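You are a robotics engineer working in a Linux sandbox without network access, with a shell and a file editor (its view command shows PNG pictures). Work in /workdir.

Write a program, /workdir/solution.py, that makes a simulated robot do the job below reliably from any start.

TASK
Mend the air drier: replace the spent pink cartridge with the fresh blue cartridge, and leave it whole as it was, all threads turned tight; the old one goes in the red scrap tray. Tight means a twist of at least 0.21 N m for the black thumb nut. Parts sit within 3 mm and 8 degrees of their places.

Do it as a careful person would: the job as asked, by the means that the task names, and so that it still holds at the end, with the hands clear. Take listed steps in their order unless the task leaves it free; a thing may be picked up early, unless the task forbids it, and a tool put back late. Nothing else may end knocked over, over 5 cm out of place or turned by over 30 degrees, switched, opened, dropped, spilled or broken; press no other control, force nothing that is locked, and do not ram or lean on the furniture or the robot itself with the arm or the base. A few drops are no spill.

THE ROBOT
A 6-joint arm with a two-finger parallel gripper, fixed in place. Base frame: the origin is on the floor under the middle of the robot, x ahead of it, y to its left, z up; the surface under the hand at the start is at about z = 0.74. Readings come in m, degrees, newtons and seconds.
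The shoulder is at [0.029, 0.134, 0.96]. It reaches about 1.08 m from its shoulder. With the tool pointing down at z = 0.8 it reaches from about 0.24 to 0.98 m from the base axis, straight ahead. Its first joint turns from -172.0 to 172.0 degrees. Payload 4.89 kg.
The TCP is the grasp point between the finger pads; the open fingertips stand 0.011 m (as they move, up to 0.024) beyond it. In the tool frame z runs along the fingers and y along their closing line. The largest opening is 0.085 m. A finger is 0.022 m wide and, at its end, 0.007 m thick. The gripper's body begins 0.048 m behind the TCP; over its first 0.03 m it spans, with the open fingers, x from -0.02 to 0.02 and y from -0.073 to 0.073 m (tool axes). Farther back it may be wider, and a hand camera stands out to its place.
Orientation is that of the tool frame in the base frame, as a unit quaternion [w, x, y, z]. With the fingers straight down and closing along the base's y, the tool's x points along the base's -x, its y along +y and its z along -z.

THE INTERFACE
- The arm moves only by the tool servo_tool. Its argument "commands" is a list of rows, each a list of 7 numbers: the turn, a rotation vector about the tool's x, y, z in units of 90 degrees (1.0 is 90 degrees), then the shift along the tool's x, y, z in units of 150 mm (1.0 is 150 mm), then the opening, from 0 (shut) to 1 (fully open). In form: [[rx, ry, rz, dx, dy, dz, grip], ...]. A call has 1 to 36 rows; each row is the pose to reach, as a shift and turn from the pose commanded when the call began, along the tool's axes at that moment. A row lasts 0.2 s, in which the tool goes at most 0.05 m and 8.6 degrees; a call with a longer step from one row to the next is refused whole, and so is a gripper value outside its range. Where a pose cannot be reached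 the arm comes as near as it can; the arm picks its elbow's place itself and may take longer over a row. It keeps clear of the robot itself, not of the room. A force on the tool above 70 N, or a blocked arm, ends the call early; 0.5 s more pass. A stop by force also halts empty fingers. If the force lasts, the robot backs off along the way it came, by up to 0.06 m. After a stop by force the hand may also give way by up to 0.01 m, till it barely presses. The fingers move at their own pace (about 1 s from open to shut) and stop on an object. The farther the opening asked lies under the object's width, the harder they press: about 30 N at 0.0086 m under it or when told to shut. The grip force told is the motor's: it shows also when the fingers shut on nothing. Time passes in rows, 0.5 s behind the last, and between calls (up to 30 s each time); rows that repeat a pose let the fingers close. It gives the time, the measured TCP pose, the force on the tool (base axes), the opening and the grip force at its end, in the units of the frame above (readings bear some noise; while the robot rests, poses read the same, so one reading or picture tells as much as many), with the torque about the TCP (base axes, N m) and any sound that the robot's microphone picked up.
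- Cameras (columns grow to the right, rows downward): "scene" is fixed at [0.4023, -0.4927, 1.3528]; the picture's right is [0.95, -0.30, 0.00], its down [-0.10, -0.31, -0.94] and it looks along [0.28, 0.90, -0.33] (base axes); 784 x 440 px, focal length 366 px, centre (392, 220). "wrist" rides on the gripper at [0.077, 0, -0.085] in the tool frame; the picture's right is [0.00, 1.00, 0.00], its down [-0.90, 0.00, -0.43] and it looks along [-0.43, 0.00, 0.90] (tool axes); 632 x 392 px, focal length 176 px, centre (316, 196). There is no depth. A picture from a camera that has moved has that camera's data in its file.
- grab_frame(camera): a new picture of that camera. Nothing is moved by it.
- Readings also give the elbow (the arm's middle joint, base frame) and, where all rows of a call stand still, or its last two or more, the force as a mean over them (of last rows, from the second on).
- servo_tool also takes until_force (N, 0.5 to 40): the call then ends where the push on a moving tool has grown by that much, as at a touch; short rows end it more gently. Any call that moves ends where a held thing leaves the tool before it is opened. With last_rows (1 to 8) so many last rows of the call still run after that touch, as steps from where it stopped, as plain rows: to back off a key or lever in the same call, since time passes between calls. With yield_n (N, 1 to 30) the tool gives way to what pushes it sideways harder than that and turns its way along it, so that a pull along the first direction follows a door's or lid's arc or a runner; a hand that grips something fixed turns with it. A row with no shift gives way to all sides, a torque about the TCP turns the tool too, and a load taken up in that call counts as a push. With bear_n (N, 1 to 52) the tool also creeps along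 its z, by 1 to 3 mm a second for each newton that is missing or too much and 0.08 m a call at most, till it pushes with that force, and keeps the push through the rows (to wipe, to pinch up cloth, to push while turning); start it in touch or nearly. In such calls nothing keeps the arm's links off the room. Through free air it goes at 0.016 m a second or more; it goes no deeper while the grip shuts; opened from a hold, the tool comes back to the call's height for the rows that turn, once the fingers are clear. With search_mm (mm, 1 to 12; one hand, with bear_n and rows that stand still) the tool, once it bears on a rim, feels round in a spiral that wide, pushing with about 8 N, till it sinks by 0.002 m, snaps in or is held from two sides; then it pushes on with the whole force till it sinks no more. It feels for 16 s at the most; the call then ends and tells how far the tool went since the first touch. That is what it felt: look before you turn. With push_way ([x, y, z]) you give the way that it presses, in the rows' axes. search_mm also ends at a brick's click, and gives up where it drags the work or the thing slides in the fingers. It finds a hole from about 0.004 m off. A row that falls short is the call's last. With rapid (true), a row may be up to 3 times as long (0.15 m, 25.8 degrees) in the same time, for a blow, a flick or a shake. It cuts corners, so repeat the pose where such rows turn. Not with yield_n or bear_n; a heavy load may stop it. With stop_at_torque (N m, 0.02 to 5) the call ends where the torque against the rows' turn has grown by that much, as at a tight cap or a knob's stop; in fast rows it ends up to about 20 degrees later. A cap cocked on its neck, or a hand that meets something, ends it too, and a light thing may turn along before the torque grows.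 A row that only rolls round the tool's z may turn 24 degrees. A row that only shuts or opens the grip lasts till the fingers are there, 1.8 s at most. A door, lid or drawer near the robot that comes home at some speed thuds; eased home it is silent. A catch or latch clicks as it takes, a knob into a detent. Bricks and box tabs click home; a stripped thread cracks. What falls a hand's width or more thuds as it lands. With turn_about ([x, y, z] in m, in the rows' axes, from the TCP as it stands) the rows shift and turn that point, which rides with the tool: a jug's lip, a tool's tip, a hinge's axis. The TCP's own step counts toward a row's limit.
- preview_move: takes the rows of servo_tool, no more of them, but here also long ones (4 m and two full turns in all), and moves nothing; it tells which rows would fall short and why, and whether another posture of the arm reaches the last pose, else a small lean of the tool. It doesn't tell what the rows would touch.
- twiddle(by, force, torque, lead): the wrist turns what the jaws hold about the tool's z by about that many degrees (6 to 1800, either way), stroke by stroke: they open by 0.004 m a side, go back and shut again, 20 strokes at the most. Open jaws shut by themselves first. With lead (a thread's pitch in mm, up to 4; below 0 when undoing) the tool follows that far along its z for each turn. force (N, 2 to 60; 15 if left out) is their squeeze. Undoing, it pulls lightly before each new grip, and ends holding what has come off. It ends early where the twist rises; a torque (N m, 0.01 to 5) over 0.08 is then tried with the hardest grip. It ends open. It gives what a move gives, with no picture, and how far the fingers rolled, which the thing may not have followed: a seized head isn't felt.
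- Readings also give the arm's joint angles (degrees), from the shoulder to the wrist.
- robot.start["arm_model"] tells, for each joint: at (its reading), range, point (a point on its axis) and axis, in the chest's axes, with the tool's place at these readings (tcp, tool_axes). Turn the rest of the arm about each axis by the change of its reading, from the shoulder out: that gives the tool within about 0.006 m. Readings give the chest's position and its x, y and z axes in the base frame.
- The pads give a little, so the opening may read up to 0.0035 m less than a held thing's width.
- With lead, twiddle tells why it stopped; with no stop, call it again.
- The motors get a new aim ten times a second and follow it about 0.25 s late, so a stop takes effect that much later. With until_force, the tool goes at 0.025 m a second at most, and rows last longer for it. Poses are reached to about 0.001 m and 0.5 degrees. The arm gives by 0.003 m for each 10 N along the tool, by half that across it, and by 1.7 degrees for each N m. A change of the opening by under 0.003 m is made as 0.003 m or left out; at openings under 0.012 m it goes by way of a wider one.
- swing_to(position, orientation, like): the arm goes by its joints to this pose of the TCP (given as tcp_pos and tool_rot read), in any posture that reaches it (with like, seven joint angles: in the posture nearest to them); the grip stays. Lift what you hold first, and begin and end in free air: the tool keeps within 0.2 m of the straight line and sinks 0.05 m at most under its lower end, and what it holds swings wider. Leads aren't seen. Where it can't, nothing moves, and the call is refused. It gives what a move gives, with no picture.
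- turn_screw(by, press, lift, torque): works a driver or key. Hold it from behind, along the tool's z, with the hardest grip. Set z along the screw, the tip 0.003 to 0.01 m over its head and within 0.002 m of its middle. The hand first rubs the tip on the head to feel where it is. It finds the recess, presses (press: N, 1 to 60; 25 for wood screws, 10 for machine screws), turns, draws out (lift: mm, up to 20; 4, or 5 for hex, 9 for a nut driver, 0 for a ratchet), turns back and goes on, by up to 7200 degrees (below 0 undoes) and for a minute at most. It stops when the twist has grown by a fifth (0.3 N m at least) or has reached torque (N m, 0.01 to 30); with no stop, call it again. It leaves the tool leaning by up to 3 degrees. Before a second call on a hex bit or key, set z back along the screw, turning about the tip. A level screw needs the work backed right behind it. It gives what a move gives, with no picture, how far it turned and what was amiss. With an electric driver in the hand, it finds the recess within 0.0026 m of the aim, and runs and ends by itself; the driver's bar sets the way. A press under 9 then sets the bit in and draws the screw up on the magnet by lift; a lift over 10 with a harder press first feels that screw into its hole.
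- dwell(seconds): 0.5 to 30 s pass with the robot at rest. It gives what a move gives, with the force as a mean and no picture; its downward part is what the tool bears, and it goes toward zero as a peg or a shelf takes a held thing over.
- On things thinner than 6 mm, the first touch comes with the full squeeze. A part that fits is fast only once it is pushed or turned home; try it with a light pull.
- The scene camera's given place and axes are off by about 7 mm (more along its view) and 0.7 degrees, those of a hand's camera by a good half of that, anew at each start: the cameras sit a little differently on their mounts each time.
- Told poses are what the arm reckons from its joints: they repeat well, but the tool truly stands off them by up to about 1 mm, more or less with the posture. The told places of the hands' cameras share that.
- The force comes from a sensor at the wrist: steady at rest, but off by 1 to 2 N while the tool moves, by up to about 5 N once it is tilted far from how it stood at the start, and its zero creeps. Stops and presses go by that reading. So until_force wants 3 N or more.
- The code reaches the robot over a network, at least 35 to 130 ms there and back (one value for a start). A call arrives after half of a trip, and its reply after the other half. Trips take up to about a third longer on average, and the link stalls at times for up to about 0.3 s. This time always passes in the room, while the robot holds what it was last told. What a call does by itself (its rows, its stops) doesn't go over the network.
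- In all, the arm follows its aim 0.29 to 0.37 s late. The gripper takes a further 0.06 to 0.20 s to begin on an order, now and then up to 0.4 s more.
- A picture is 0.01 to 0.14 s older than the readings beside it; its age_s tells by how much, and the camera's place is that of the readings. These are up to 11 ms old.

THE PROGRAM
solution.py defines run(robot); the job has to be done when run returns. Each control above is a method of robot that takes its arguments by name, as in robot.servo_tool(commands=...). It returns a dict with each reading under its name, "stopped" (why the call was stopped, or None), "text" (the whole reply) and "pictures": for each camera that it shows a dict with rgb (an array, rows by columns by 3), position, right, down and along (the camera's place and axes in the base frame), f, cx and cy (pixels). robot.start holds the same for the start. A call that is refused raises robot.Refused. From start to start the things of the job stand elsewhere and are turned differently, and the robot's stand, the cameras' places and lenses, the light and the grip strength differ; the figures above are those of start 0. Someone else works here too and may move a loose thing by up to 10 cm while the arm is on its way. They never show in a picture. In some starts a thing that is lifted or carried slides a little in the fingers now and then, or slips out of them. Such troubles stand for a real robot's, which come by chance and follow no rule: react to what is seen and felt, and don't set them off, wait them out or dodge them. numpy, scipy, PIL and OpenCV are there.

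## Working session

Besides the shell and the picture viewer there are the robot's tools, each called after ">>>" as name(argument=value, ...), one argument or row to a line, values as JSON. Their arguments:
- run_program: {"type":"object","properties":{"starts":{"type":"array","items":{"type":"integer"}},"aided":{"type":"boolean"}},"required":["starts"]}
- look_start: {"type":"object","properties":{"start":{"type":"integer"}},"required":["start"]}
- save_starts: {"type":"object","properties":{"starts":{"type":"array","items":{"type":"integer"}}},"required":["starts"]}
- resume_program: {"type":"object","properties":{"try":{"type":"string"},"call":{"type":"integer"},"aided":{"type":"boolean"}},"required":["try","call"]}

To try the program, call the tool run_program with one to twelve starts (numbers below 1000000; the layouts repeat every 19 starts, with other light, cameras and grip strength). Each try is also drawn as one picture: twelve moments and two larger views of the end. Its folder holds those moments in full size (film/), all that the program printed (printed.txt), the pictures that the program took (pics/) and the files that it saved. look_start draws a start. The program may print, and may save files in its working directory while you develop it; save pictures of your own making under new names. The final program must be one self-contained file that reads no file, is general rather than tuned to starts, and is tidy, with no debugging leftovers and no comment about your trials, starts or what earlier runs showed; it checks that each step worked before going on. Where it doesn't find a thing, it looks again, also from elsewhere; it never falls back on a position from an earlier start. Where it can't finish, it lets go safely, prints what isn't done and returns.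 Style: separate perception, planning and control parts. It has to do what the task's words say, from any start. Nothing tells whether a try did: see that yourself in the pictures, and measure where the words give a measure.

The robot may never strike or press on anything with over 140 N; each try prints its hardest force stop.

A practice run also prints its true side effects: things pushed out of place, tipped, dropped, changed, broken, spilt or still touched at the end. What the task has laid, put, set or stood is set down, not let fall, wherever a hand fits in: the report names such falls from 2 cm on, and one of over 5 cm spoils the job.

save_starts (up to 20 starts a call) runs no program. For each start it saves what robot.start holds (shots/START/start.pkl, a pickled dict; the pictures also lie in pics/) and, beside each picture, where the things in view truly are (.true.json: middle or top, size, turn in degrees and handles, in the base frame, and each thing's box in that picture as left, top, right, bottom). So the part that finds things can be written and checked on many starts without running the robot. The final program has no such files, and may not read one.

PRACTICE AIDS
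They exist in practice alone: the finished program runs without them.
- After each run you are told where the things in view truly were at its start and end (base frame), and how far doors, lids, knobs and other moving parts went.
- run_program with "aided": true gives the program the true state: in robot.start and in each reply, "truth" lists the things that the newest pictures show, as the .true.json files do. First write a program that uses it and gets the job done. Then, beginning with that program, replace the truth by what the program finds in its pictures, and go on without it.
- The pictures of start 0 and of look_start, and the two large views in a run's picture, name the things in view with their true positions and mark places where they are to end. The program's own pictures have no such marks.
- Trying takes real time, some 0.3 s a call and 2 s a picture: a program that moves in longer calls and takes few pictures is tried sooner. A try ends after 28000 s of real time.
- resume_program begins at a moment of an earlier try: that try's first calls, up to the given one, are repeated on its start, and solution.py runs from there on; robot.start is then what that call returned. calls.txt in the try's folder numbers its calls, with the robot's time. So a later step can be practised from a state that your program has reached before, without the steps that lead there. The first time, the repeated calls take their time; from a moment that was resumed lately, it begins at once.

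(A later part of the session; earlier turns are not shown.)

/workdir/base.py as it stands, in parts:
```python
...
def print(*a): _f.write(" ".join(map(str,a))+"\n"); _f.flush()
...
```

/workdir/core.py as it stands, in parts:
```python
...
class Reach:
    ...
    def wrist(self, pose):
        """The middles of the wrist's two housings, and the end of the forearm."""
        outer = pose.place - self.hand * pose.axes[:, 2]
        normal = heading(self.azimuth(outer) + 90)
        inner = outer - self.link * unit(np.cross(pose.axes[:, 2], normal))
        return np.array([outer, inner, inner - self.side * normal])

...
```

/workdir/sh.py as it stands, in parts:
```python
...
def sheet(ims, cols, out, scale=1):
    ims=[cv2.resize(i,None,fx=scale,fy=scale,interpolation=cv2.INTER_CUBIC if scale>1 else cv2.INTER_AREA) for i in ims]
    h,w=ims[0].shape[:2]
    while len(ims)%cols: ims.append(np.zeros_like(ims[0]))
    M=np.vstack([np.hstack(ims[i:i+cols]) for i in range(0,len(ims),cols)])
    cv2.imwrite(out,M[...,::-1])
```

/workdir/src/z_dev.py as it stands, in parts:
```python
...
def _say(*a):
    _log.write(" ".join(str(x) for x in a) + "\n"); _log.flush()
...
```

```bash
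cd /workdir && sed -n 1,330p src/e_control.py
```

```text
# ----------------------------------------------------------------------------------------------
# Control
# ----------------------------------------------------------------------------------------------

class Arm:
    """Moves of the tool to poses in the base frame."""

    def __init__(self, robot):
        self.robot = robot
        self.reading = robot.start
        self.aim = self.pose
        self.opening = min(robot.start["grip_width"], MAX_OPENING)

    @property
    def pose(self):
        return Pose.from_reading(self.reading)

    @property
    def width(self):
        return self.reading["grip_width"]

    def holds(self, part):
        return -0.008 < self.width - 2 * part.radius < 0.004 and self.reading["finger_force"] > 0.7

    def _row(self, pose):
        turn = Rotation.from_matrix(self.aim.axes.T @ pose.axes).as_rotvec(degrees=True) / 90
        shift = self.aim.axes.T @ (pose.place - self.aim.place) / 0.15
        return [float(value) for value in (*turn, *shift, self.opening / MAX_OPENING)]

    def follow(self, poses, **options):
        """Go through the poses; true if nothing stopped the tool."""
        poses = [step for a, b in pairwise([self.aim, *poses]) for step in a.steps_to(b, 0.045)]
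        for first in range(0, len(poses), 36):
            chunk = poses[first:first + 36]
            self.reading = self.robot.servo_tool(commands=[self._row(pose) for pose in chunk], **options)
            if self.reading["stopped"] or "bear_n" in options:
                self.aim = self.pose
                return False
            fell_short = "out of reach" in self.reading["text"] or self.pose.distance(chunk[-1]) > 0.005
            self.aim = self.pose if fell_short else chunk[-1]
        if self.pose.distance(self.aim) < 0.002:
            self.aim = self.aim.toward(self.pose, 0.3)
        return True

    def move(self, goal, stride=0.02):
        return self.follow([*self.aim.steps_to(goal, stride), goal])

    def feel(self, goal, force=4.0, stride=0.004):
        """Go slowly toward the goal; true if the tool met something on the way."""
        return not self.follow(self.aim.steps_to(goal, stride), until_force=force)

    def grip(self, opening):
        self.opening = min(opening, MAX_OPENING)
        for _ in range(3):
            if self.follow([self.aim] * 2):
                break

    def search(self, push):
        """Press down on a rim and feel round for the hole; true if the part is in it."""
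        way = [float(value) for value in self.aim.axes.T @ -UP]
        self.follow([self.aim] * 3, bear_n=push, search_mm=6, push_way=way)
        return "held from two sides" in (self.reading["stopped"] or "")

    def twiddle(self, **options):
        """Turn what is between the fingers; gives why it stopped, if it did."""
        self.reading = self.robot.twiddle(**options)
        self.aim = self.pose
        self.opening = 0.0 if self.reading["finger_force"] > 3 else min(self.width, MAX_OPENING)
        return self.reading["stopped"]


class Job:
    """The steps of the repair."""

    def __init__(self, robot):
        self.robot = robot
        self.arm = Arm(robot)
        self.reach = Reach(robot.start)
        self.camera = HandCamera()
        self.scene = None
        self.grasp = None
        self.grip_turn = 0
        self.scrapped = self.tight = False

    # Looking and feeling

    def look(self, hide_fingers=True):
        tool = self.arm.pose
        view = self.camera.view(self.robot.grab_frame(camera="wrist")["pictures"]["wrist"], tool)
        if hide_fingers:
            spheres = finger_spheres(self.arm.width, self.grasp)
            view.hide(tool.locate(spheres[:, :3]), spheres[:, 3])
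        return view

    def spot_drier(self):
        """Find the drier; gives the top of its nut and the overview that shows it."""
        def sightings():
            yield [View(picture) for picture in self.robot.start["pictures"].values()]
            for azimuth in (0.0, -50.0, -100.0, 50.0, 100.0):
                self.swing_over(0.75 * heading(azimuth))
                yield [self.look(), View(self.robot.grab_frame(camera="scene")["pictures"]["scene"])]

        for views in sightings():
            for guess in find_driers(views, NOMINAL_BENCH):
                self.swing_over(guess)
                view = self.look()
                for foot in find_driers([view], NOMINAL_BENCH)[:1]:
                    for top, _ in find_tops(view, NUT, foot, 0.045, NOMINAL_BENCH + DRIER_TOP)[:1]:
                        return top, view
        raise Impasse("the drier cannot be found")

    def overview(self, point):
        """A high pose from which the camera has the bench round this point in view."""
        yaw = self.reach.azimuth(point)
        return self.reach.nearest(Pose(at_height(point, NOMINAL_BENCH + 0.36) - 0.14 * heading(yaw), yaw))

    def swing_over(self, point):
        goal = self.overview(point)
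        self.arm.follow([self.reach.nearest(pose) for pose in (*self.arm.aim.steps_to(goal, 0.025), goal)])

    def survey(self):
        """Find the drier, calibrate the camera on its nut and map the bench."""
        self.camera = HandCamera()
        top, overview = self.spot_drier()
        shots = [(overview, self.arm.pose, top)]
        rest = self.reach.azimuth(top)
        for rise, turn, ahead in ((0.095, 0, -0.02), (0.035, 100, 0.077), (0.035, 160, 0), (0.035, -90, 0),
                                  (0.035, 0, 0)):
            pose = Pose(top + UP * rise + ahead * heading(rest + turn), rest + turn)
            if self.reach.allows(pose):
                self.arm.move(pose)
                view = self.look(hide_fingers=False)
                shots += [(view, self.arm.pose, seen) for seen, _ in find_tops(view, NUT, top, 0.025, top[2])[:1]]
        top = np.median([seen for _, _, seen in shots[-3:]], axis=0)
        self.arm.move(Pose(top + UP * 0.045, rest))
        height = self.feel_top(top[2] - 0.02)
        if height is None:
            raise Setback("the thumb nut is not where it was seen")
        top, fit = self.camera.calibrate(shots, at_height(top, height))
        if np.sum(fit > 0.5) < 4:
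            raise Setback("the thumb nut was not seen clearly")
        scene = Scene(self.reach, top - UP * DRIER_TOP)
        views = [view for view, _, _ in shots]
        scene.grid, scene.room, scene.inland = map_bench(overview, scene.drier)
        scene.block = find_block(views[1], scene.drier)
        scene.leaflet = find_leaflet(views, scene.drier)
        scene.tray = next(filter(None, (find_tray(view, scene.drier, 0.5, scene.bench) for view in views)), None)
        self.scene = scene
        if not any(self.sight(view, FRESH, scene.drier, 0.45) for view in views):
            scene.missing[FRESH] = scene.drier - 0.1 * heading(rest)

    def feel_top(self, lowest):
        """The height of what lies beside the rod under the fingertips; None if nothing does down to the lowest."""
        over, reach = self.arm.aim, fingertip_reach(FEELER_OPENING)
        self.arm.grip(FEELER_OPENING)
        touched = self.arm.feel(over.at_height(lowest + reach), stride=0.003)
        height = self.arm.pose.place[2] - reach
        self.arm.move(over)
        return height if touched else None

    def feel_seat(self, part):
        """Feel whether the part is on the rod, and note how high it sits."""
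        scene, seated = self.scene, self.scene.seated(part)
        over = Pose(scene.drier + UP * (ROD_TOP + 0.05), self.reach.azimuth(scene.drier))
        while over.place[2] + 0.01 < self.arm.aim.place[2] and self.reach.allows(over.shifted(UP * 0.01)):
            over = over.shifted(UP * 0.01)
        self.travel(over)
        height = self.feel_top(seated.top[2] - 0.005)
        scene.forget(part)
        if height is not None and height > seated.top[2] - 0.003:
            scene.stack[part] = Lie(at_height(seated.top, height), UP)
        return part in scene.stack

    def sight(self, view, part, near, within):
        """Note where the part stands, if the view shows it upright and on a level with the point near it."""
        tops = [top for top, _ in find_tops(view, part, near, within, near[2] + part.height)]
        for top in sorted(tops, key=lambda top: apart(top, near) > 0.01):
            if apart(top, near) < 0.01 or not self.scene.shows_another(view.place, top, part):
                top, share = refine_top(view, part, top)
                if share > 0.72:
                    self.scene.loose[part] = Lie(top, UP)
                    return True
        return False

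    def refresh(self):
        """Look, and note where the standing parts are now; gives those that were seen."""
        scene, view = self.scene, self.look()
        return [part for part, lie in list(scene.loose.items())
                if scene.stands(part) and self.sight(view, part, at_height(lie.top, scene.bench), 0.13)]

    def study(self, point, height):
        """Views of a point of the bench from several sides."""
        views = []
        for pose in self.scene.lookouts(point, height):
            with suppress(Setback):
                self.approach(pose, MAX_OPENING)
                views.append(self.look())
        return views

    def sweep(self, first):
        """Sets of high views, with the point that they are aimed at: this one, then others over the bench."""
        along = heading(self.scene.block)
        for middle in (first, *(self.scene.drier + shift * along for shift in (-0.25, 0.25, 0.0))):
            if views := self.study(at_height(middle, self.scene.bench), 0.33):
                yield views, middle

    def candidates(self, views, part, points, spread):
        return [fit for fit in find_part(views, part, points, spread) if self.scene.is_possible(part, fit[0])]

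    def recover(self, part):
        """Find a part that has slipped, tipped or been moved."""
        scene, last = self.scene, self.scene.missing[part]
        near = apart(last, scene.drier) < 0.06
        lie = self.search_hood() if near and part is NUT and HOOD in scene.stack else None
        if lie is None and not (near and self.feel_seat(part)):
            lie = self.search_bench(part, last)
        if lie is not None:
            scene.loose[part] = right_way_round(part, lie, last)
        del scene.missing[part]

    def search_hood(self):
        """How the nut lies on the hood beside the rod; None if it does not."""
        top = self.scene.seated(HOOD).top
        points = [top + UP * NUT_ENTRY, *(top + 0.017 * heading(np.arange(0, 360, 60)))]
        for lie, score in find_part(self.study(top, 0.16), NUT, points, 0.009)[:1]:
            if score > NUT.sure and apart(lie.at_depth(NUT.height / 2), top) > 0.008:
                return lie
        return None

    def leads(self, part, last):
        """Lies that the part may have: from high views of the bench, and from views of the drier's block."""
        scene = self.scene
        for count, (views, middle) in enumerate(self.sweep(last)):
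            points = [at_height(middle, scene.bench), *suspects(views, part, middle, 0.3, scene.bench)]
            yield from self.candidates(views, part, points, 0.024)[:4]
            if count == 0:
                top = scene.drier + UP * BLOCK_TOP
                ring = top + 0.045 * heading(scene.block + np.arange(0, 360, 45))
                yield from self.candidates(self.study(top, 0.18), part, ring, 0.018)[:3]

    def search_bench(self, part, last):
        """How the part lies, from close views of each lead; None if it is not seen."""
        scene, tried, best = self.scene, [], (None, 0.85 * part.sure)
        for lead, _ in self.leads(part, last):
            middle = lead.at_depth(part.height / 2)
            on_block = scene.is_over_block(middle) and middle[2] > scene.bench + BLOCK_TOP
            point = at_height(middle, scene.bench + BLOCK_TOP * on_block)
            if all(np.linalg.norm(point - other) > 0.02 for other in tried):
                tried.append(point)
                close = self.study(point, 0.16 + 1.6 * (middle - point)[2] + 0.02 * (not on_block))
                best = max([best, *self.candidates(close, part, [point], 0.012)], key=lambda fit: fit[1])
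                if best[1] > part.sure:
                    break
        return best[0]

    def inspect_grasp(self):
        """Note how the held part sits in the fingers, if it has plainly slid."""
        tool, part = self.arm.pose, self.grasp.part
        lie = self.grasp.lie(tool)
        slide = find_slide(self.look(hide_fingers=False), part, lie)
        if slide > 0.005:
            self.grasp = Grasp.of(part, lie.shifted(-UP * slide), tool)

    # Moving

    def carry(self, plan):
        """Follow the path that the plan gives, making sure of what the fingers hold."""
        for _ in range(3):
            arrived = self.arm.follow(plan())
            self.check_hold()
            if arrived:
                return
            if "left the tool" not in self.arm.reading["stopped"]:
                break
        raise Setback("the arm was stopped on its way")

    def travel(self, goal):
        """Go to the goal: low with a part, so that it cannot fall far, and high with an empty hand."""
        def plan():
            heights = np.array([self.arm.aim.place[2], goal.place[2]])
            levels = [heights.min()] * 2 if self.grasp else np.maximum(heights, self.scene.bench + HOOD.height + 0.04)
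            return self.scene.route(self.arm.aim, goal, hand_spheres(self.arm.width, self.grasp), levels)

        self.carry(plan)

    def approach(self, goal, opening):
        """Go to the goal with the empty fingers, which open wider only when they are there."""
        if opening < self.arm.opening:
            self.arm.grip(opening)
        self.travel(goal)
        if min(opening, MAX_OPENING) > self.arm.opening:
            self.arm.grip(opening)

    def lift(self, height):
        goal = self.arm.aim.shifted(UP * height)
        self.carry(lambda: [*self.arm.aim.steps_to(goal, 0.01), goal])

    def lower(self, goal):
        """Lower the held part toward the goal; true if it met something."""
        for _ in range(3):
            touched = self.arm.feel(goal)
            self.check_hold()
            if not touched or "left the tool" not in self.arm.reading["stopped"]:
                break
        return touched

    def check_hold(self):
        if self.grasp is not None and not self.arm.holds(self.grasp.part):
            part = self.grasp.part
            self.scene.missing[part] = self.grasp.foot(self.arm.aim)
            self.release(part)
            raise Setback(f"the {part.name} has left the fingers")

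    def take(self, part, pose, lie):
        """From above, close the open fingers on the part; after a miss the next grip comes from another side."""
        blocked = self.arm.feel(pose, force=5.0) and self.arm.pose.distance(pose) > 0.004
        self.scene.forget(part)
        if not blocked:
            self.arm.grip(part.squeeze)
        if blocked or not self.arm.holds(part):
            self.grip_turn = (self.grip_turn + 120) % 180 - 60
            self.scene.missing[part] = lie.at_depth(part.height)
            self.release(part)
            raise Setback(f"the fingers missed the {part.name}")
        self.grip_turn = 0
        self.grasp = Grasp.of(part, lie, self.arm.aim)

    def release(self, part):
        """Open the fingers and lift them clear of the part."""
        self.arm.grip(part.opening)
```

```bash
cd /workdir && sed -n 330,600p src/e_control.py; cat src/z_dev.py
```

```text
        self.arm.grip(part.opening)
        self.grasp = None
        self.lift(part.depth + 0.055)

    def set_down(self, point, lean=0.0):
        """Rest the held part on this point, let go, and see where it is."""
        scene, part = self.scene, self.grasp.part
        yaw = scene.resting_yaw(self.grasp, point, None if lean else self.arm.aim.yaw, lean)
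        self.travel(self.grasp.tool_for(point + UP * part.headroom, yaw, lean))
        if not self.lower(self.grasp.tool_for(point - UP * 0.02, yaw, lean)):
            self.lift(0.04)
            raise Setback(f"nothing bears the {part.name} there")
        foot = self.grasp.foot(self.arm.aim)
        self.release(part)
        if lean or not self.sight(self.look(), part, point, 0.03):
            scene.missing[part] = foot

    def park(self, lean=0.0):
        """Set the held part down on a free place of the bench."""
        self.refresh()
        self.set_down(self.scene.parking_place(self.grasp.part), lean)

    def fetch(self, part):
        """Pick the part up from the bench; false if it first had to be set up in a free place."""
        scene = self.scene
        if part not in scene.loose:
            raise Impasse(f"the {part.name} cannot be found")
        self.refresh()
        for _ in range(6):
            lie = scene.loose[part]
            grip = scene.stands(part) and scene.upright_grip(part, lie, part.depth + 0.055, self.grip_turn)
            if not grip:
                self.rescue(part)
                return False
            pose, hover = grip
            self.approach(hover, part.opening + 0.006)
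            if part not in self.refresh():
                break
            if apart(scene.loose[part].top, lie.top) < 0.003:
                self.take(part, pose.shifted(scene.loose[part].top - lie.top), scene.loose[part])
                self.lift(part.headroom)
                return True
        scene.missing[part] = scene.loose.pop(part).at_depth(part.height)
        raise Setback(f"the {part.name} is not where it was")

    def rescue(self, part):
        """Pick up a part that has fallen, and set it down as nearly upright as the hand can."""
        if not (grip := self.scene.rescue_grip(part)):
            other = self.scene.hindrance(part)
            return self.rescue(other) if other else self.drag(part)
        pose, hover, lean = grip
        self.approach(hover, part.opening)
        self.take(part, pose, self.scene.loose[part])
        self.lift(part.headroom + 0.01)
        self.park(lean)

    def drag(self, part):
        """Draw a part away from what hems it in, with the fingertips on its back."""
        over, onto, away = self.scene.drag_stroke(part)
        way = away.place - onto.place
        self.approach(over, FEELER_OPENING)
        self.scene.missing[part] = self.scene.loose.pop(part).at_depth(part.height) + way / 2
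        if self.arm.feel(onto.shifted(-UP * 0.006)):
            self.arm.move(self.arm.aim.shifted(-UP * 0.0015))
            self.arm.feel(self.arm.aim.shifted(way), force=15.0)
        self.lift(0.05)

    # Steps

    def straddle_nut(self):
        """Bring the open fingers to the sides of the nut on the rod."""
        pose = Pose(self.scene.stack[NUT].top - UP * NUT.depth, self.reach.azimuth(self.scene.drier))
        self.approach(pose.shifted(UP * 0.035), NUT.opening)
        if self.arm.feel(pose):
            self.release(NUT)
            raise Setback("the fingers do not get round the thumb nut")

    def unscrew(self):
        self.straddle_nut()
        self.tight = False
        for _ in range(5):
            if self.arm.twiddle(by=-1800, force=20, lead=-THREAD_PITCH_MM) or self.arm.holds(NUT):
                break
        self.scene.forget(NUT)
        self.grasp = Grasp(NUT, np.array([0, 0, -NUT.depth]), 0.0)
        self.check_hold()
        self.lift(NUT.headroom)

    def tighten(self):
        self.straddle_nut()
        lowest = self.scene.seated(NUT).top[2] - NUT.depth - 0.002
        for _ in range(6):
            stop = self.arm.twiddle(by=1800, force=15, lead=THREAD_PITCH_MM, torque=TIGHT_TORQUE)
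            if stop or self.arm.pose.place[2] < lowest:
                break
        self.release(NUT)
        if not self.feel_seat(NUT):
            self.scene.missing[NUT] = self.scene.drier
        elif self.scene.is_home(NUT):
            self.tight = "rose to the torque" in (stop or "")
        else:
            self.unscrew()
        if not self.tight:
            raise Setback("the thumb nut is not tight")

    def take_off(self, part):
        """Grip the topmost part of the stack and draw it off the rod."""
        scene = self.scene
        if part in scene.loose:
            return self.rescue(part)
        if part is not scene.topmost:
            raise Impasse(f"the {part.name} is not free to come off")
        if part is NUT:
            return self.unscrew()
        lie = scene.seated(PAD) if part is PAD else scene.stack[part]
        lift = max(0.0, scene.bench + ROD_TOP - lie.at_depth(part.height)[2]) + part.headroom
        if not (grip := scene.upright_grip(part, lie, lift, self.grip_turn)):
            raise Impasse(f"the hand has no room to take the {part.name} off")
        pose = grip[0]
        self.approach(pose.at_height(max(scene.stack[part].top[2], scene.bench + ROD_TOP) + 0.045), part.opening)
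        self.take(part, pose, lie)
        self.lift(lift)

    def scrap(self):
        """Stand the spent cartridge in the tray; one that has merely fallen into it is set down anew."""
        scene, self.scrapped = self.scene, False
        scene.tray = scene.tray or self.search_tray()
        if SPENT in scene.stack:
            self.take_off(SPENT)
        elif not self.fetch(SPENT):
            return
        for _ in range(6):
            floor = scene.tray[0] + UP * TRAY_FLOOR
            yaw = scene.resting_yaw(self.grasp, floor, self.arm.aim.yaw)
            over = floor + UP * (TRAY_RIM - TRAY_FLOOR + SPENT.headroom) + 0.03 * heading(yaw)
            self.travel(self.reach.nearest(self.grasp.tool_for(over, yaw)))
            scene.tray = find_tray(self.look(), floor, 0.15, scene.bench)
            if scene.tray is None:
                raise Setback("the tray is not where it was")
            if apart(scene.tray[0], floor) < 0.01:
                self.set_down(scene.tray[0] + UP * TRAY_FLOOR)
                self.scrapped = True
                return

    def is_scrapped(self):
        return self.scrapped and self.scene.in_tray(SPENT)

    def search_tray(self):
        for views, middle in self.sweep(self.scene.drier):
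            for view in views:
                if tray := find_tray(view, middle, 0.4, self.scene.bench):
                    return tray
        raise Impasse("the scrap tray cannot be found")

    def slide_on(self):
        """Bring the held part over the rod, lower it as far as it goes and let go."""
        scene, part = self.scene, self.grasp.part
        rest = scene.drier + UP * (ROD_TOP - NUT_ENTRY if part is NUT else part.seat)
        over = scene.drier + UP * (ROD_TOP + part.headroom)
        yaw = scene.resting_yaw(self.grasp, rest, self.arm.aim.yaw, rise=over[2] - rest[2], without=["stack"])
        hover = self.grasp.tool_for(over, yaw)
        for _ in range(2):
            self.travel(hover)
            self.inspect_grasp()
            if self.thread(rest[2]):
                self.release(part)
                scene.missing[part] = rest
                if self.feel_seat(part):
                    del scene.missing[part]
                return
            self.lift(hover.place[2] - self.arm.aim.place[2])
        raise Setback(f"the {part.name} does not go onto the rod")

    def thread(self, rest):
        """Lower the held part till its foot rests at this height, feeling for its hole where it catches."""
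        part = self.grasp.part
        for _ in range(4):
            self.lower(self.arm.aim.shifted(UP * (rest - 0.012 - self.grasp.foot(self.arm.aim)[2])))
            caught = self.grasp.foot(self.arm.aim)[2]
            if caught < rest + (NUT_ENTRY / 2 if part is NUT else 0.008):
                return True
            in_hole = self.arm.search(3.0 if part is PAD else 5.0)
            self.check_hold()
            if caught - self.grasp.foot(self.arm.aim)[2] < 0.0015:
                return in_hole
        return False

    def assemble(self):
        """Put the next part on the rod; one that sits too high comes off again, the nut is screwed down."""
        scene, part = self.scene, self.unfitted()[0]
        if SPENT in scene.stack:
            raise Impasse("the spent cartridge is still on the rod")
        if part is NUT and part in scene.stack:
            self.tighten()
        elif part in scene.stack:
            self.take_off(part)
        elif self.fetch(part):
            self.slide_on()
        elif scene.stack:
            scene.missing[scene.topmost] = scene.drier  # a rescue close by may have dislodged it

    def unfitted(self):
        """The parts from the first one on that is not known to sit as it should."""
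        return list(dropwhile(lambda part: self.scene.is_home(part) and (self.tight or part is not NUT), NEW_STACK))

    def persist(self, step, done):
        """Repeat a step till it is done, in between putting down what is held and finding what is lost."""
        for _ in range(MOST_ROUNDS):
            try:
                if self.grasp is not None:
                    self.park()
                elif self.scene is not None and self.scene.missing:
                    self.recover(next(iter(self.scene.missing)))
                elif done():
                    return True
                else:
                    step()
            except (Setback, self.robot.Refused) as setback:
                print(f"Setback: {setback}.")
            except Impasse as impasse:
                print(f"Stuck: {impasse}.")
                break
        return False

    def withdraw(self):
        """Put down whatever is still held, right where it is, and take the hand up and away."""
        with suppress(Setback, self.robot.Refused):
            if self.grasp is not None:
                part = self.grasp.part
                self.lower(self.arm.aim.shifted(UP * (self.scene.bench - 0.02 - self.grasp.foot(self.arm.aim)[2])))
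                self.release(part)
            self.travel(self.overview(self.scene.drier))

    def mend(self):
        """Do the repair; gives the steps that are not done."""
        if not self.persist(self.survey, lambda: self.scene is not None):
            return ["find and mend the drier"]
        scene = self.scene
        steps = [(f"take the {part.name} off", partial(self.take_off, part), partial(scene.is_off, part))
                 for part in (NUT, HOOD, PAD)]
        steps += [("put the spent cartridge in the tray", self.scrap, self.is_scrapped)]
        undone = [name for name, step, done in steps if not self.persist(step, done)]
        self.persist(self.assemble, lambda: not self.unfitted())
        self.withdraw()
        return undone + [f"fit the {part.name}" for part in self.unfitted()]


def run(robot):
    undone = Job(robot).mend()
    print(f"Not done: {'; '.join(undone)}." if undone else "The drier is mended.")


# ---- development logger ----
np.set_printoptions(suppress=True)
import pickle as _pickle, time as _time, traceback as _tb, inspect as _inspect
_log = open("dev.txt", "w")
_shots = []
def _say(*a):
    _log.write(" ".join(str(x) for x in a) + "\n"); _log.flush()
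_SHORT = {"black thumb nut": "nut", "clear drier hood": "hood", "felt pad": "pad", "spent pink cartridge": "pink", "fresh blue cartridge": "blue", "red bowl seal": "seal", "red scrap tray": "tray"}
class _Robot:
    def __init__(s, r):
        s._r = r; s.start = r.start; s.Refused = r.Refused; s.n = 0; s.job = None; s.last = r.start; s.tr = set()
    def __getattr__(s, name):
        f = getattr(s._r, name)
        def call(**k):
            where = ">".join(x.function for x in _inspect.stack(0)[1:9][::-1] if x.function not in ("_follow", "run", "mend", "_core_run", "call", "wrapped", "<module>", "_run_code", "_run_module_as_main") and "solution" in x.filename + "solution")
            where = ">".join(where.split(">")[-5:])
            try:
                r = f(**k)
            except Exception as e:
                _say("REFUSED", where, name, e); raise
            s.n += 1
            if name == "grab_frame":
                j = s.job
                p = r["pictures"][k["camera"]]
                _shots.append(dict(n=s.n, where=where, cam=k["camera"], pic={a: (cv2.imencode(".png", b)[1] if a == "rgb" else b) for a, b in p.items()}, reading={a: b for a, b in s.last.items() if a != "pictures"}, corr=j.camera.correction.copy(), truth=r.get("truth"),
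                                   grasp=j.grasp and (j.grasp.part.name, j.grasp.top, j.grasp.tilt), drier=j.scene and j.scene.drier))
                _say(s.n, where, "PIC", k["camera"])
            elif "tcp_pos" in r:
                s.last = r
                P = Pose.from_reading(r)
                extra = [l for l in r["text"].split("\n") if not l.startswith(("t:", "tcp_pos", "tool_rot", "ft_force", "mean force", "moment", "grip_width", "finger_force", "joint", "elbow", "chest"))]
                extra = " | ".join(extra).replace("the force on the tool changed by as much as was asked; the commanded pose now lies on the row's line, as far along as the tool got", "TOUCH")
                _say(s.n, f"t={r['t']}", where, r["tcp_pos"], np.round(P.angles, 1), "F", r.get("mean force", r["ft_force"]), "w", r["grip_width"], r["finger_force"], extra)
            if r.get("truth"):
                now = [(_SHORT[t["name"]], tuple(t["centre"]), t.get("tilt")) for t in r["truth"] if t["name"] in _SHORT]
                new = [x for x in now if x not in s.tr]
                s.tr = set(now) | {x for x in s.tr if x[0] not in [y[0] for y in now]}
                if new: _say("      T", new)
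            return r
        return call
_core_run = run
def run(robot):
    r = _Robot(robot)
    init = Job.__init__
    def wrapped(self, rb):
        r.job = self; init(self, rb)
    Job.__init__ = wrapped
    sinit = Setback.__init__
    def sw(self, *a):
        _say("SETBACK", *a); sinit(self, *a)
    Setback.__init__ = sw
    try:
        _core_run(r)
    except Exception:
        _say(_tb.format_exc()); raise
    finally:
        j = r.job
        if j.scene: _say("drier", j.scene.drier, "corr", j.camera.correction, "cpu", _time.process_time())
        _pickle.dump(_shots, open("shots.pkl", "wb"))
```

```bash
cd /workdir && sed -n 68,130p runs/030_start50022/calls.txt | cut -c1-220; wc -l runs/030_start50022/calls.txt; cat pv.py sh.py lg.py build.sh
```

```text
68 351.9 s servo_tool
69 352.1 s grab_frame
70 355.9 s servo_tool
71 356.0 s grab_frame
72 358.2 s grab_frame
73 360.2 s servo_tool
74 363.6 s servo_tool
75 367.6 s servo_tool
76 368.7 s servo_tool
77 371.0 s servo_tool
78 379.0 s servo_tool
79 380.3 s servo_tool
80 381.8 s servo_tool
81 381.9 s grab_frame
82 385.9 s servo_tool
83 386.0 s grab_frame
84 389.9 s servo_tool
85 390.0 s grab_frame
86 400.3 s servo_tool
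87 400.4 s grab_frame
88 404.3 s servo_tool
89 404.4 s grab_frame
90 408.4 s servo_tool
91 408.5 s grab_frame
92 410.5 s grab_frame
93 412.5 s servo_tool
94 415.8 s servo_tool
95 419.7 s servo_tool
96 420.9 s servo_tool
97 423.2 s servo_tool
98 431.2 s servo_tool
99 432.1 s servo_tool
100 433.6 s servo_tool
101 433.7 s grab_frame
102 437.5 s servo_tool
103 437.6 s grab_frame
104 441.3 s servo_tool
105 441.4 s grab_frame
106 452.0 s servo_tool
107 452.1 s grab_frame
108 456.0 s servo_tool
109 456.1 s grab_frame
110 460.1 s servo_tool
111 460.2 s grab_frame
112 462.2 s grab_frame
113 464.2 s servo_tool
114 467.5 s servo_tool
115 471.4 s servo_tool
116 472.5 s servo_tool
117 474.8 s servo_tool
118 482.8 s servo_tool
119 483.9 s servo_tool
120 485.6 s servo_tool
121 485.7 s grab_frame
122 489.7 s servo_tool
123 489.8 s grab_frame
124 493.6 s servo_tool
125 493.6 s grab_frame
126 503.9 s servo_tool
127 504.0 s grab_frame
128 507.7 s servo_tool
129 507.8 s grab_frame
130 511.8 s servo_tool
774 runs/030_start50022/calls.txt
# pv.py RUN n1 n2 ... : sheet of shots
from sh import *
run=sys.argv[1]; out=[]
cur=run; S={s['n']:s for s in load(run)}
for a in sys.argv[2:]:
    if 'start' in a: S={s['n']:s for s in load(a)}; continue
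    im=S[int(a)]['pic']['rgb'].copy(); cv2.putText(im,a,(5,20),0,0.6,(255,255,0),2); out.append(im[:330,60:572])
sheet(out,3,'pics/a.png',0.85)
import pickle, cv2, numpy as np, sys
def load(run):
    S=pickle.load(open(f'/workdir/runs/{run}/shots.pkl','rb'))
    for s in S:
        s['pic']=dict(s['pic']); s['pic']['rgb']=cv2.imdecode(s['pic']['rgb'],1)
    return S
def sheet(ims, cols, out, scale=1):
    ims=[cv2.resize(i,None,fx=scale,fy=scale,interpolation=cv2.INTER_CUBIC if scale>1 else cv2.INTER_AREA) for i in ims]
    h,w=ims[0].shape[:2]
    while len(ims)%cols: ims.append(np.zeros_like(ims[0]))
    M=np.vstack([np.hstack(ims[i:i+cols]) for i in range(0,len(ims),cols)])
    cv2.imwrite(out,M[...,::-1])
import sys,re
def short(l):
    l=l.rstrip().replace('persist>','').replace('carry>','').replace('follow','').replace('the commanded pose is now the measured one','').replace("stopped in row","row")
    l=re.sub(r"[\[\]\(\)',]",'',l); l=re.sub(r' +',' ',l); l=re.sub(r'(?<![\d.])(-?)0\.',r'\1.',l)
    return l[:200]
run=sys.argv[1]; L=open(f'/workdir/runs/{run}/dev.txt').read().split('\n')
if len(sys.argv)>3 and sys.argv[2]!='s':
    a,b=int(sys.argv[2]),int(sys.argv[3]); n=0
    for l in L:
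        m=re.match(r'(\d+) ',l)
        if m: n=int(m[1])
        if a<=n<=b: print(short(l))
else:
    before,after=(int(sys.argv[3]),int(sys.argv[4])) if len(sys.argv)>3 else (6,6)
    keep=set()
    for i,l in enumerate(L):
        if l.startswith(('SETBACK','Traceback','REFUSED')) and 'no room there' not in l: keep|=set(range(i-before,i+after+1))
    last=-1
    for i in sorted(keep):
        if 0<=i<len(L):
            if i!=last+1: print('...')
            print(short(L[i])); last=i
#!/bin/bash
cd /workdir
cat src/[a-y]_*.py > core.py
if [ "$1" = final ]; then cp core.py solution.py; else cat core.py src/z_dev.py > solution.py; fi
python3 -c "import solution"
```

```bash
cd /workdir && ls runs/030_start50022/pics | grep png | tr '\n' ' ' | cut -c1-1200; python3 - <<'E'
import cv2, numpy as np, glob
from sh import sheet
fs=sorted(glob.glob('runs/030_start50022/pics/*wrist.png'))
print(len(fs))
ims=[]
for f in fs[12:24]:
    im=cv2.imread(f)[...,::-1].copy(); cv2.putText(im,f.split('/')[-1][:3],(65,20),0,0.6,(255,255,0),2); ims.append(im[:330,60:572])
sheet(ims,3,'pics/a.png',0.9)
E
```

```text
000_scene.png 000_wrist.png 002_wrist.png 005_wrist.png 007_wrist.png 010_wrist.png 013_wrist.png 015_wrist.png 032_wrist.png 037_wrist.png 044_wrist.png 050_wrist.png 057_wrist.png 062_wrist.png 074_wrist.png 076_wrist.png 078_wrist.png 081_wrist.png 083_wrist.png 085_wrist.png 086_wrist.png 096_wrist.png 098_wrist.png 101_wrist.png 103_wrist.png 105_wrist.png 107_wrist.png 108_wrist.png 119_wrist.png 121_wrist.png 123_wrist.png 125_wrist.png 127_wrist.png 130_wrist.png 131_wrist.png 141_wrist.png 143_wrist.png 145_wrist.png 147_wrist.png 149_wrist.png 152_wrist.png 153_wrist.png 162_wrist.png 165_wrist.png 167_wrist.png 169_wrist.png 171_wrist.png 173_wrist.png 174_wrist.png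 184_wrist.png 186_wrist.png 188_wrist.png 191_wrist.png 193_wrist.png 195_wrist.png 196_wrist.png 206_wrist.png 208_wrist.png 210_wrist.png 212_wrist.png 214_wrist.png 216_wrist.png 217_wrist.png 227_wrist.png 229_wrist.png 231_wrist.png 234_wrist.png 236_wrist.png 238_wrist.png 239_wrist.png 248_wrist.png 250_wrist.png 253_wrist.png 255_wrist.png 257_wrist.png 259_wrist.png 260_wrist.png 270_wrist.png 272_wrist.png 274_wrist.png 276_wrist.png 278_wrist.png 280_wrist.png 281_wrist.png 291_wrist.png 293_wrist.
250
```

View /workdir/pics/a.png

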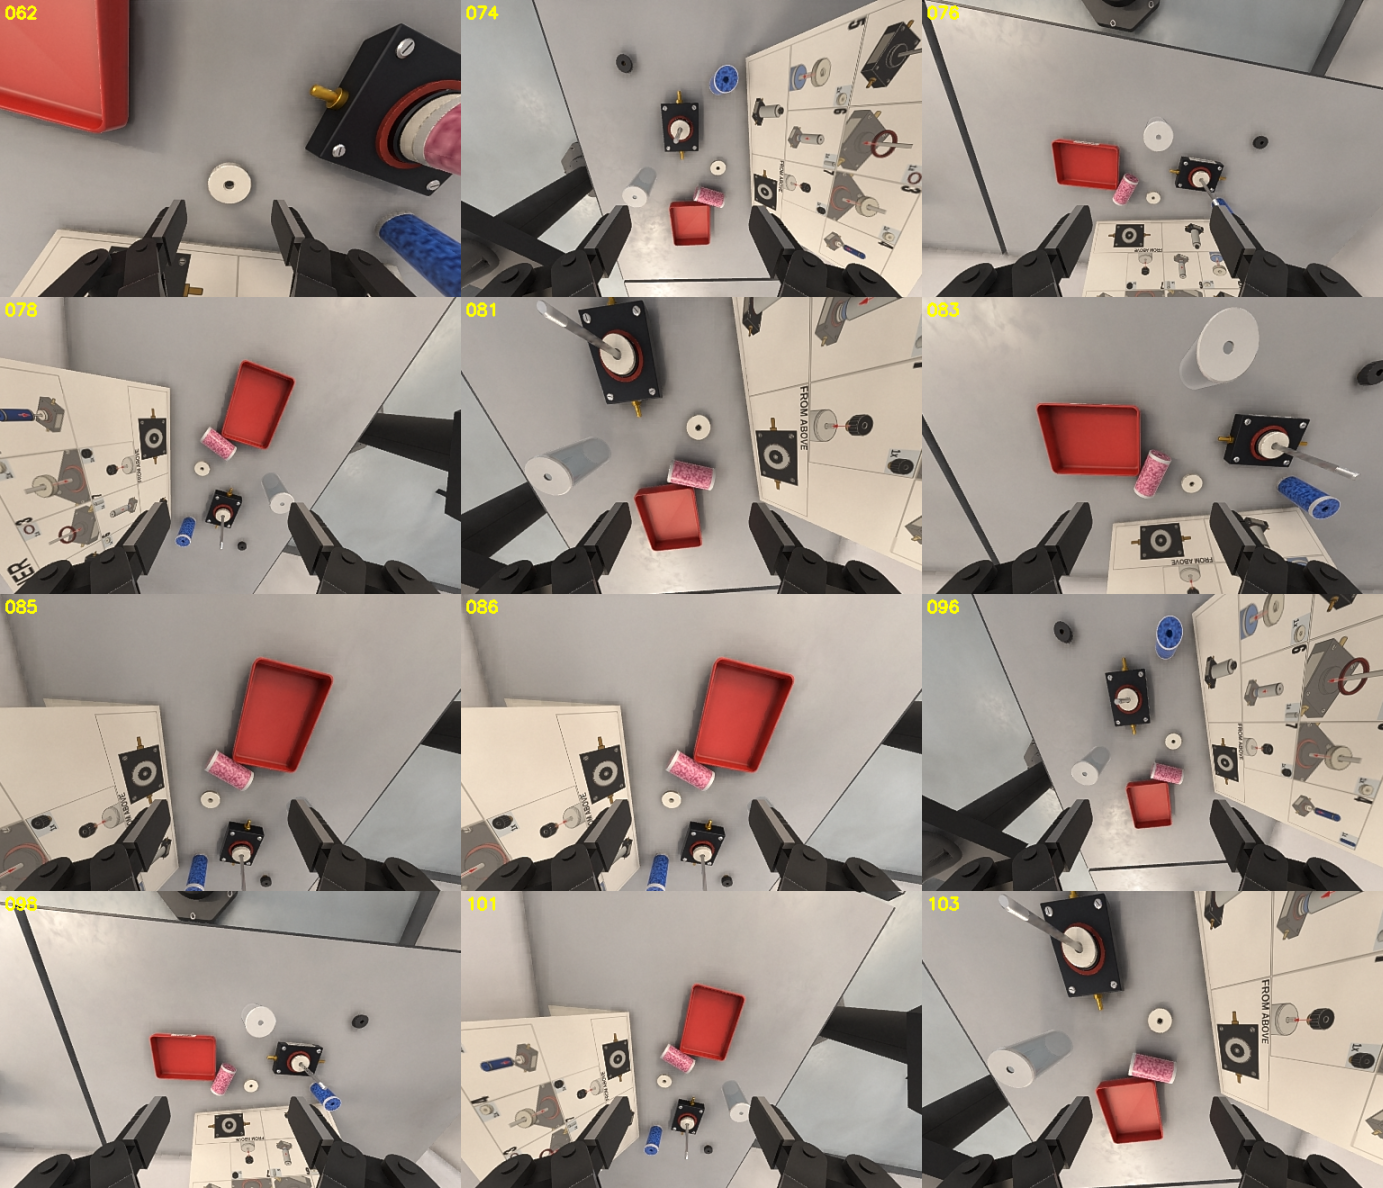

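```bash
cd /workdir && cat src/b_percept.py | sed -n 1,260p; cat src/c_percept2.py
```

```text
# ----------------------------------------------------------------------------------------------
# Perception
# ----------------------------------------------------------------------------------------------

class View:
    """A picture, with the place and axes of its camera."""

    def __init__(self, picture, place=None, axes=None):
        rgb = np.asarray(picture["rgb"], np.float32)
        grey = rgb.mean(axis=2)
        typical = np.median(rgb[grey >= np.median(grey)], axis=0)
        self.rgb = rgb / typical
        self.focal = picture["f"]
        self.centre = np.array([picture["cx"], picture["cy"]]) - 0.5
        self.place = np.asarray(picture["position"]) if place is None else place
        self.axes = np.column_stack([picture[k] for k in ("right", "down", "along")]) if axes is None else axes
        self.hidden = np.zeros(grey.shape, bool)
        self._images = {}

    def _image(self, key, make):
        if key not in self._images:
            self._images[key] = make()
        return self._images[key]

    @cached_property
    def smooth(self):
        return cv2.GaussianBlur(self.rgb, (0, 0), 0.7)

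    @cached_property
    def relative(self):
        """The colours as multiples of those of the plain bench nearby."""
        plain = (self.feature("tint") < 0.15) & (self.feature("light") > 0.5)
        bench = np.clip(np.where(plain[..., None], self.smooth, 0.9) * 150, 0, 255).astype(np.uint8)
        return self.smooth * 150 / cv2.GaussianBlur(cv2.medianBlur(bench, 71).astype(np.float32), (0, 0), 5)

    def feature(self, name):
        """An image that is high where the picture has this look."""
        r, g, b = np.moveaxis(self.smooth, 2, 0)
        grey = self._image("light", lambda: (r + g + b) / 3)
        return self._image(name, {
            "light": lambda: grey,
            "dark": lambda: -grey,
            "blue": lambda: (b - (r + g) / 2) / (grey + 0.15),
            "pink": lambda: np.minimum(r - g, 2.5 * (b - g)) / (grey + 0.15),
            "red": lambda: (r - g - 3 * np.maximum(b - g, 0)) / (grey + 0.15),
            "brass": lambda: np.minimum(g - b, r - b) / (grey + 0.15),
            "warm": lambda: ndimage.gaussian_filter((r + g - 2 * b) / (g + 0.01), 1.3),
            "tint": lambda: (self.smooth.max(axis=2) - self.smooth.min(axis=2)) / (grey + 0.15),
        }[name])

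    def likeness(self, look):
        """From -1 to 1, how much each pixel has this look; 0 where the hand is in the way."""
        def make():
            shade, cool = self.relative.mean(axis=2), self.relative[..., 2] - self.relative[..., 0]
            if look in ("blue", "pink", "brass"):
                image = self.feature(look) / {"blue": 0.2, "pink": 0.07, "brass": 0.18}[look] - 1.5
            else:
                image = {"dark": np.minimum((0.62 - shade) / 0.12, (0.25 - self.feature("tint")) / 0.1),
                         "light": np.minimum((shade - 1.04) / 0.05, (0.25 - self.feature("tint")) / 0.1),
                         "clear": np.min([cool / 0.025 - 1, (0.25 - cool) / 0.05, (shade - 0.6) / 0.1], axis=0)}[look]
            return np.clip(image, -1, 1) * ~self.hidden

        return self._image(("like", look), make)

    def edges(self, blur):
        """Two images: the cosine and the sine of twice each edge's direction, fading to 0 off the edges."""
        def make():
            dx, dy = (cv2.Scharr(self.smooth, -1, *order) / 32 for order in ((1, 0), (0, 1)))
            strongest = ndimage.maximum_filter((dx ** 2 + dy ** 2).mean(axis=2), 3) + 0.012 ** 2
            return [ndimage.gaussian_filter(image.mean(axis=2) / strongest * ~self.hidden, blur)
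                    for image in (dy ** 2 - dx ** 2, -2 * dx * dy)]

        return self._image(("edges", blur), make)

    def hide(self, centres, radii):
        """Mark what these spheres cover together as hidden."""
        rims = centres[:, None] + radii[:, None, None] * (heading(np.arange(0.0, 360, 45)) @ self.axes.T)
        hull = cv2.convexHull(np.clip(self.project(rims.reshape(-1, 3)), -4000, 4000).astype(np.int32))
        self.hidden |= cv2.fillConvexPoly(np.zeros(self.hidden.shape, np.uint8), hull, 1) > 0

    def project(self, points):
        local = (points - self.place) @ self.axes
        depth = np.where(local[..., 2:] > 1e-3, local[..., 2:], 1e-9)
        return self.centre + self.focal * local[..., :2] / depth

    def sample(self, image, points, outside=np.nan):
        """The values of an image where these points of the room appear in it."""
        return read_pixels(image, self.project(points), outside)


def read_pixels(image, pixels, outside=np.nan):
    return ndimage.map_coordinates(image, [pixels[..., 1], pixels[..., 0]], order=1, cval=outside,
                                   output=np.float32)


def level_grid(middle, half_width, cell, z):
    """Points of a level square, as rows by columns by 3."""
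    steps = np.arange(-round(half_width / cell), round(half_width / cell) + 1) * cell
    x, y = np.meshgrid(middle[0] + steps, middle[1] + steps, indexing="ij")
    return np.stack([x, y, np.full_like(x, z)], axis=-1)


def peaks(score, grid, threshold, spacing, count):
    """The best separate maxima of a score over a grid, as (point, score)."""
    score, found = np.nan_to_num(score, nan=-np.inf), []
    while len(found) < count and score.max() > threshold:
        best = np.unravel_index(np.argmax(score), score.shape)
        found.append((grid[best].copy(), float(score[best])))
        score = np.where(apart(grid, grid[best]) < spacing, -np.inf, score)
    return found


def find_driers(views, bench):
    """Likely feet of the drier: a pink column on a dark block, under a dark nut."""
    grid = level_grid((0.0, 0.0), 1.1, 0.008, bench)
    score = np.zeros(grid.shape[:2])
    for view in views:
        pink = np.clip(view.feature("pink") / 0.15, 0, 1)
        dark = np.clip((0.6 - view.feature("light")) / 0.3, 0, 1)
        column = np.mean([view.sample(pink, grid + UP * z, 0) for z in np.linspace(0.06, 0.115, 5)], axis=0)
        block = np.mean([view.sample(dark, grid + UP * 0.02 + 0.04 * way, 0)
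                         for way in heading(np.arange(0.0, 360, 45))], axis=0)
        score += column * (0.2 + block) * (0.4 + view.sample(dark, grid + UP * (DRIER_TOP - 0.006), 0))
    score[apart(grid, (0, 0)) < 0.25] = 0
    return [point for point, _ in peaks(score, grid, 0.12, 0.1, 3)]


def find_tops(view, part, near, within, z):
    """Places at height z where the round top of a standing part shows, best first."""
    cell = 0.001 if within < 0.05 else 0.002
    margin = part.radius + 0.012
    grid = level_grid(near, within + margin, cell, z - face_shape(part)[1] / 2)
    offsets = level_grid((0, 0), margin, cell, 0)
    radius = apart(offsets, (0, 0))
    sector = np.floor(np.degrees(np.arctan2(offsets[..., 1], offsets[..., 0])) % 360 / 30)

    def sector_means(image, inner, outer):
        masks = [((sector == k) & (radius >= inner) & (radius <= outer)).astype(np.float32) for k in range(12)]
        return np.array([cv2.filter2D(image, -1, mask / mask.sum()) for mask in masks])

    flat = view.sample(view.feature(part.looks), grid)
    seen = ndimage.minimum_filter(np.isfinite(flat), int(2 * part.radius / cell))
    flat = np.nan_to_num(flat)
    face = sector_means(flat, 0.55 * part.radius, 0.85 * part.radius)
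    if part.looks in ("dark", "light"):
        around = sector_means(flat, part.radius + 0.003, part.radius + 0.008)
        contrast = np.sort(face - around, axis=0)
        score = contrast[1:6].mean(axis=0) - face.std(axis=0) / 2
    else:
        rim = sector_means(flat, part.radius - 0.0015, part.radius + 0.0025)
        score = np.sort(face - rim, axis=0)[1:6].mean(axis=0) * (face.min(axis=0) > 0.1)
    score[~seen | (apart(grid, near) > within)] = 0
    threshold = {"dark": 0.2, "light": 0.03, "blue": 0.1, "pink": 0.04}[part.looks]
    return [(at_height(point, z), value) for point, value in peaks(score, grid, threshold, part.radius, 3)]


def outline(view, top, axis, radius, length, count=72):
    """Points on the rims of a cylinder that bound it in a view, with their outward image normals."""
    first = unit(np.cross(axis, [0.3, 0.9, 0.1]))
    turn = np.linspace(0, 2 * np.pi, count, endpoint=False)[:, None]
    spokes = np.cos(turn) * first + np.sin(turn) * np.cross(axis, first)
    facing = spokes @ (view.place - top) > radius
    points = top + radius * spokes - length * facing[:, None] * axis
    pixels = view.project(points)
    along = view.project(points + 1e-4 * np.cross(axis, spokes)) - pixels
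    normals = unit(np.column_stack([along[:, 1], -along[:, 0]]))
    outward = view.project(points + 1e-4 * spokes) - pixels
    return points, normals * np.sign((normals * outward).sum(axis=1, keepdims=True))


def find_edges(image, pixels, normals, within, least):
    """Along each normal, the steepest fall of the image; and whether there is one."""
    steps = np.arange(-within - 2, within + 2.01, 0.25)
    profile = read_pixels(image, pixels[:, None] + normals[:, None] * steps[:, None])
    fall = np.nan_to_num(-4 * ndimage.gaussian_filter1d(profile, 2.0, axis=1, order=1))
    index = 8 + np.argmax((fall * (1 - 0.5 * (steps / (within + 2)) ** 2))[:, 8:-8], axis=1)
    before, peak, after = (fall[np.arange(len(index)), index + k] for k in (-1, 0, 1))
    shift = np.clip(0.5 * (before - after) / np.minimum(before - 2 * peak + after, -1e-9), -1, 1)
    return pixels + normals * (steps[index] + 0.25 * shift)[:, None], peak > least


EDGE_FALL = {"dark": 0.04, "light": 0.012, "blue": 0.04, "pink": 0.02}


def face_shape(part):
    """Radius and length of the cylinder that shows the part's look from above."""
    if part is NUT:
        return part.pieces[0][:2]
    return (part.radius, 0.0015) if part.looks == "light" else (part.radius - 0.0015, 0.0)


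def refine_top(view, part, top):
    """Fit the outline of a standing part; gives its top and the share of the outline that fits."""
    radius, length = face_shape(part)
    image, share = view.feature(part.looks), 0.0
    for within in (4, 2.5, 1.5):
        points, normals = outline(view, top, UP, radius, length)
        edges, good = find_edges(image, view.project(points), normals, within, EDGE_FALL[part.looks])

        def misfit(x):
            moved = view.project(points + [x[0] / 1000, x[1] / 1000, 0])
            return np.append((((moved - edges) * normals).sum(axis=1) + x[2]) * good, x[2])

        fit = least_squares(misfit, np.zeros(3), loss="cauchy", f_scale=0.4)
        top = top + [fit.x[0] / 1000, fit.x[1] / 1000, 0]
        share = np.mean(good & (np.abs(fit.fun[:-1]) < 0.7))
    return top, share


class HandCamera:
    """The wrist camera, with a correction of its mount."""

    def __init__(self):
        self.correction = np.zeros(6)

    def mount(self, tool, correction=None):
        """Place and axes of the camera for a tool pose."""
        correction = self.correction if correction is None else correction
        turn = Rotation.from_rotvec(correction[3:], degrees=True).as_matrix()
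        return tool.place + tool.axes @ (CAMERA_PLACE + correction[:3] / 1000), tool.axes @ CAMERA_AXES @ turn

    def view(self, picture, tool):
        return View(picture, *self.mount(tool))

    def calibrate(self, shots, top):
        """Fit the mount and the nut's place to (view, tool pose, first guess of the nut's top) triples."""
        def misfit(x, sightings):
            errors = [x[:3] / 12, x[3:6] / 1.5, x[8:] / 2]
            for view, tool, offsets, normals, edges, good in sightings:
                view.place, view.axes = self.mount(tool, x[:6])
                pixels = view.project(offsets + top + [x[6] / 1000, x[7] / 1000, 0])
                errors.append((((pixels - edges) * normals).sum(axis=1) + x[8]) * good)
            return np.concatenate(errors)

        x = np.append(self.correction, np.zeros(3))
        for round_, within in enumerate((3, 3, 2, 1.5)):
            sightings = []
            for view, tool, guess in shots:
                seen = guess if round_ == 0 else top + [x[6] / 1000, x[7] / 1000, 0]
                points, normals = outline(view, seen, UP, *face_shape(NUT))
                edges, good = find_edges(view.feature("dark"), view.project(points), normals, within,
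                                         EDGE_FALL["dark"])
                sightings.append((view, tool, points - seen, normals, edges, good))
            x = least_squares(misfit, x, args=(sightings,), loss="soft_l1" if round_ == 0 else "cauchy",
                              f_scale=0.5).x
            errors = misfit(x, sightings)[7:]
        self.correction = x[:6]
        fitting = (np.abs(errors) < 0.8) & np.concatenate([s[-1] for s in sightings])
        return top + [x[6] / 1000, x[7] / 1000, 0], fitting.reshape(len(shots), -1).mean(axis=1)


def bare_bench(view):
    """The pixels that show a plain grey surface."""
    grey = view.feature("light")
    level = cv2.medianBlur(np.clip(grey * 160, 0, 255).astype(np.uint8), 41) / 160
    slope = ndimage.gaussian_gradient_magnitude(grey, 1.0)
    return (np.abs(grey - level) < 0.12) & (slope < 0.018) & (grey > 0.5) & (view.feature("tint") < 0.1)


def map_bench(view, drier, cell=0.005):
    """A grid on the bench round the drier; at each point the distance to the nearest thing, and to the bench's rim."""
    grid = level_grid(drier, 0.45, cell, drier[2])
    labels, _ = ndimage.label(ndimage.binary_opening(bare_bench(view), iterations=1))
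    pixels = view.project(grid)
    patch = ndimage.map_coordinates(labels, [pixels[..., 1], pixels[..., 0]], order=0)
    beside = patch[(apart(grid, drier) < 0.15) & (patch > 0)]
    if not beside.size:
        raise Setback("the bench was not seen clearly")
    free = patch == np.bincount(beside).argmax()
    specks, count = ndimage.label(~free)
    free |= (np.bincount(specks.ravel(), minlength=count + 1) < 6)[specks]
    hull = cv2.convexHull(np.argwhere(free.T).astype(np.int32))
    whole = cv2.fillConvexPoly(np.zeros(free.shape, np.uint8), hull, 1)
    return grid, *(ndimage.distance_transform_edt(np.pad(mask, 1))[1:-1, 1:-1] * cell for mask in (free, whole))


def find_leaflet(views, drier):
    """The middle of the foot of the cream leaflet that leans behind the drier, and the azimuth of its lean."""
    grid, cream = level_grid(drier, 0.5, 0.005, drier[2]), []
    for view in views:
        warmth, light, tint = (view.sample(view.feature(name), grid, 0) for name in ("warm", "light", "tint"))
        pale = (light > 0.55) & (tint < 0.35)
        if (near := pale & (apart(grid, drier) < 0.15)).any():
            cream.append(np.clip((warmth - np.percentile(warmth[near], 35)) / 0.05 - 1, -1, 1) * pale)
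    offsets, best = level_grid((0, 0), 0.215, 0.005, 0), (0.0, None, 0.0)
    for lean in np.arange(0.0, 360, 2):
        depth = offsets @ heading(lean)
        strips = np.sign(depth) * (beyond(offsets, lean, np.array([0.04, LEAFLET_SIZE[1]])) < 0)
        score = cv2.filter2D(np.mean(cream, axis=0), -1, strips / np.abs(strips).sum())
        score *= (grid - drier) @ heading(lean) > 0.05
        best = max(best, (score.max(), grid[np.unravel_index(score.argmax(), score.shape)], lean), key=lambda b: b[0])
    return best[1:] if best[0] > 0.2 else None


def find_block(view, drier):
    """The azimuth of the long side of the drier's dark block."""
    offsets = level_grid((0, 0), 0.07, 0.002, BLOCK_TOP).reshape(-1, 3)
    dark = view.sample(view.likeness("dark"), drier + offsets, 0)
    return max(np.arange(0.0, 180, 3), key=lambda angle: dark[beyond(offsets, angle, BLOCK_SIZE) < 0].mean())


def find_tray(view, near, within, bench):
    """Middle and azimuth of the red tray, by matching its rim."""
    cell = 0.004
    votes = np.where(view.feature("red") > 0.45, 1.0, -1.0) * ~view.hidden
    grid = level_grid(near, within + 0.12, cell, bench + TRAY_RIM * 0.7)
    flat = view.sample(votes, grid, 0)
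    offsets = level_grid((0, 0), 0.12, cell, 0)
    best = (0.0, None, 0.0)
    for angle in np.arange(0.0, 180, 5):
        out = beyond(offsets, angle, TRAY_SIZE)
        inside, around = out < 0, (out > 0.004) & (out < 0.02)
        score = cv2.filter2D(flat, -1, (inside / inside.sum() - 0.5 * around / around.sum()).astype(np.float32))
        score[apart(grid, near) > within] = -1
        index = np.unravel_index(np.argmax(score), score.shape)
        if score[index] > best[0]:
            best = (score[index], at_height(grid[index], bench), angle)
    return best[1:] if best[0] > 0.6 else None
```

```bash
cd /workdir && python3 - <<'E'
import re
s=open('src/z_dev.py').read()
if 'SCENE' not in s:
    s=s.replace('''        _say("SETBACK", *a); sinit(self, *a)''','''        _say("SETBACK", *a); sinit(self, *a)
        sc = r.job.scene
        if sc is not None and "no room" not in str(a):
            _say("   SCENE tray", sc.tray and (np.round(sc.tray[0], 3), round(float(sc.tray[1]), 1)), {p.name[:5]: (np.round(l.top, 3), np.round(l.axis, 2)) for p, l in sc.loose.items()}, {p.name[:5]: np.round(l, 3) for p, l in sc.missing.items()})''')
    open('src/z_dev.py','w').write(s)
E
./build.sh
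```

```text
(no output)
```

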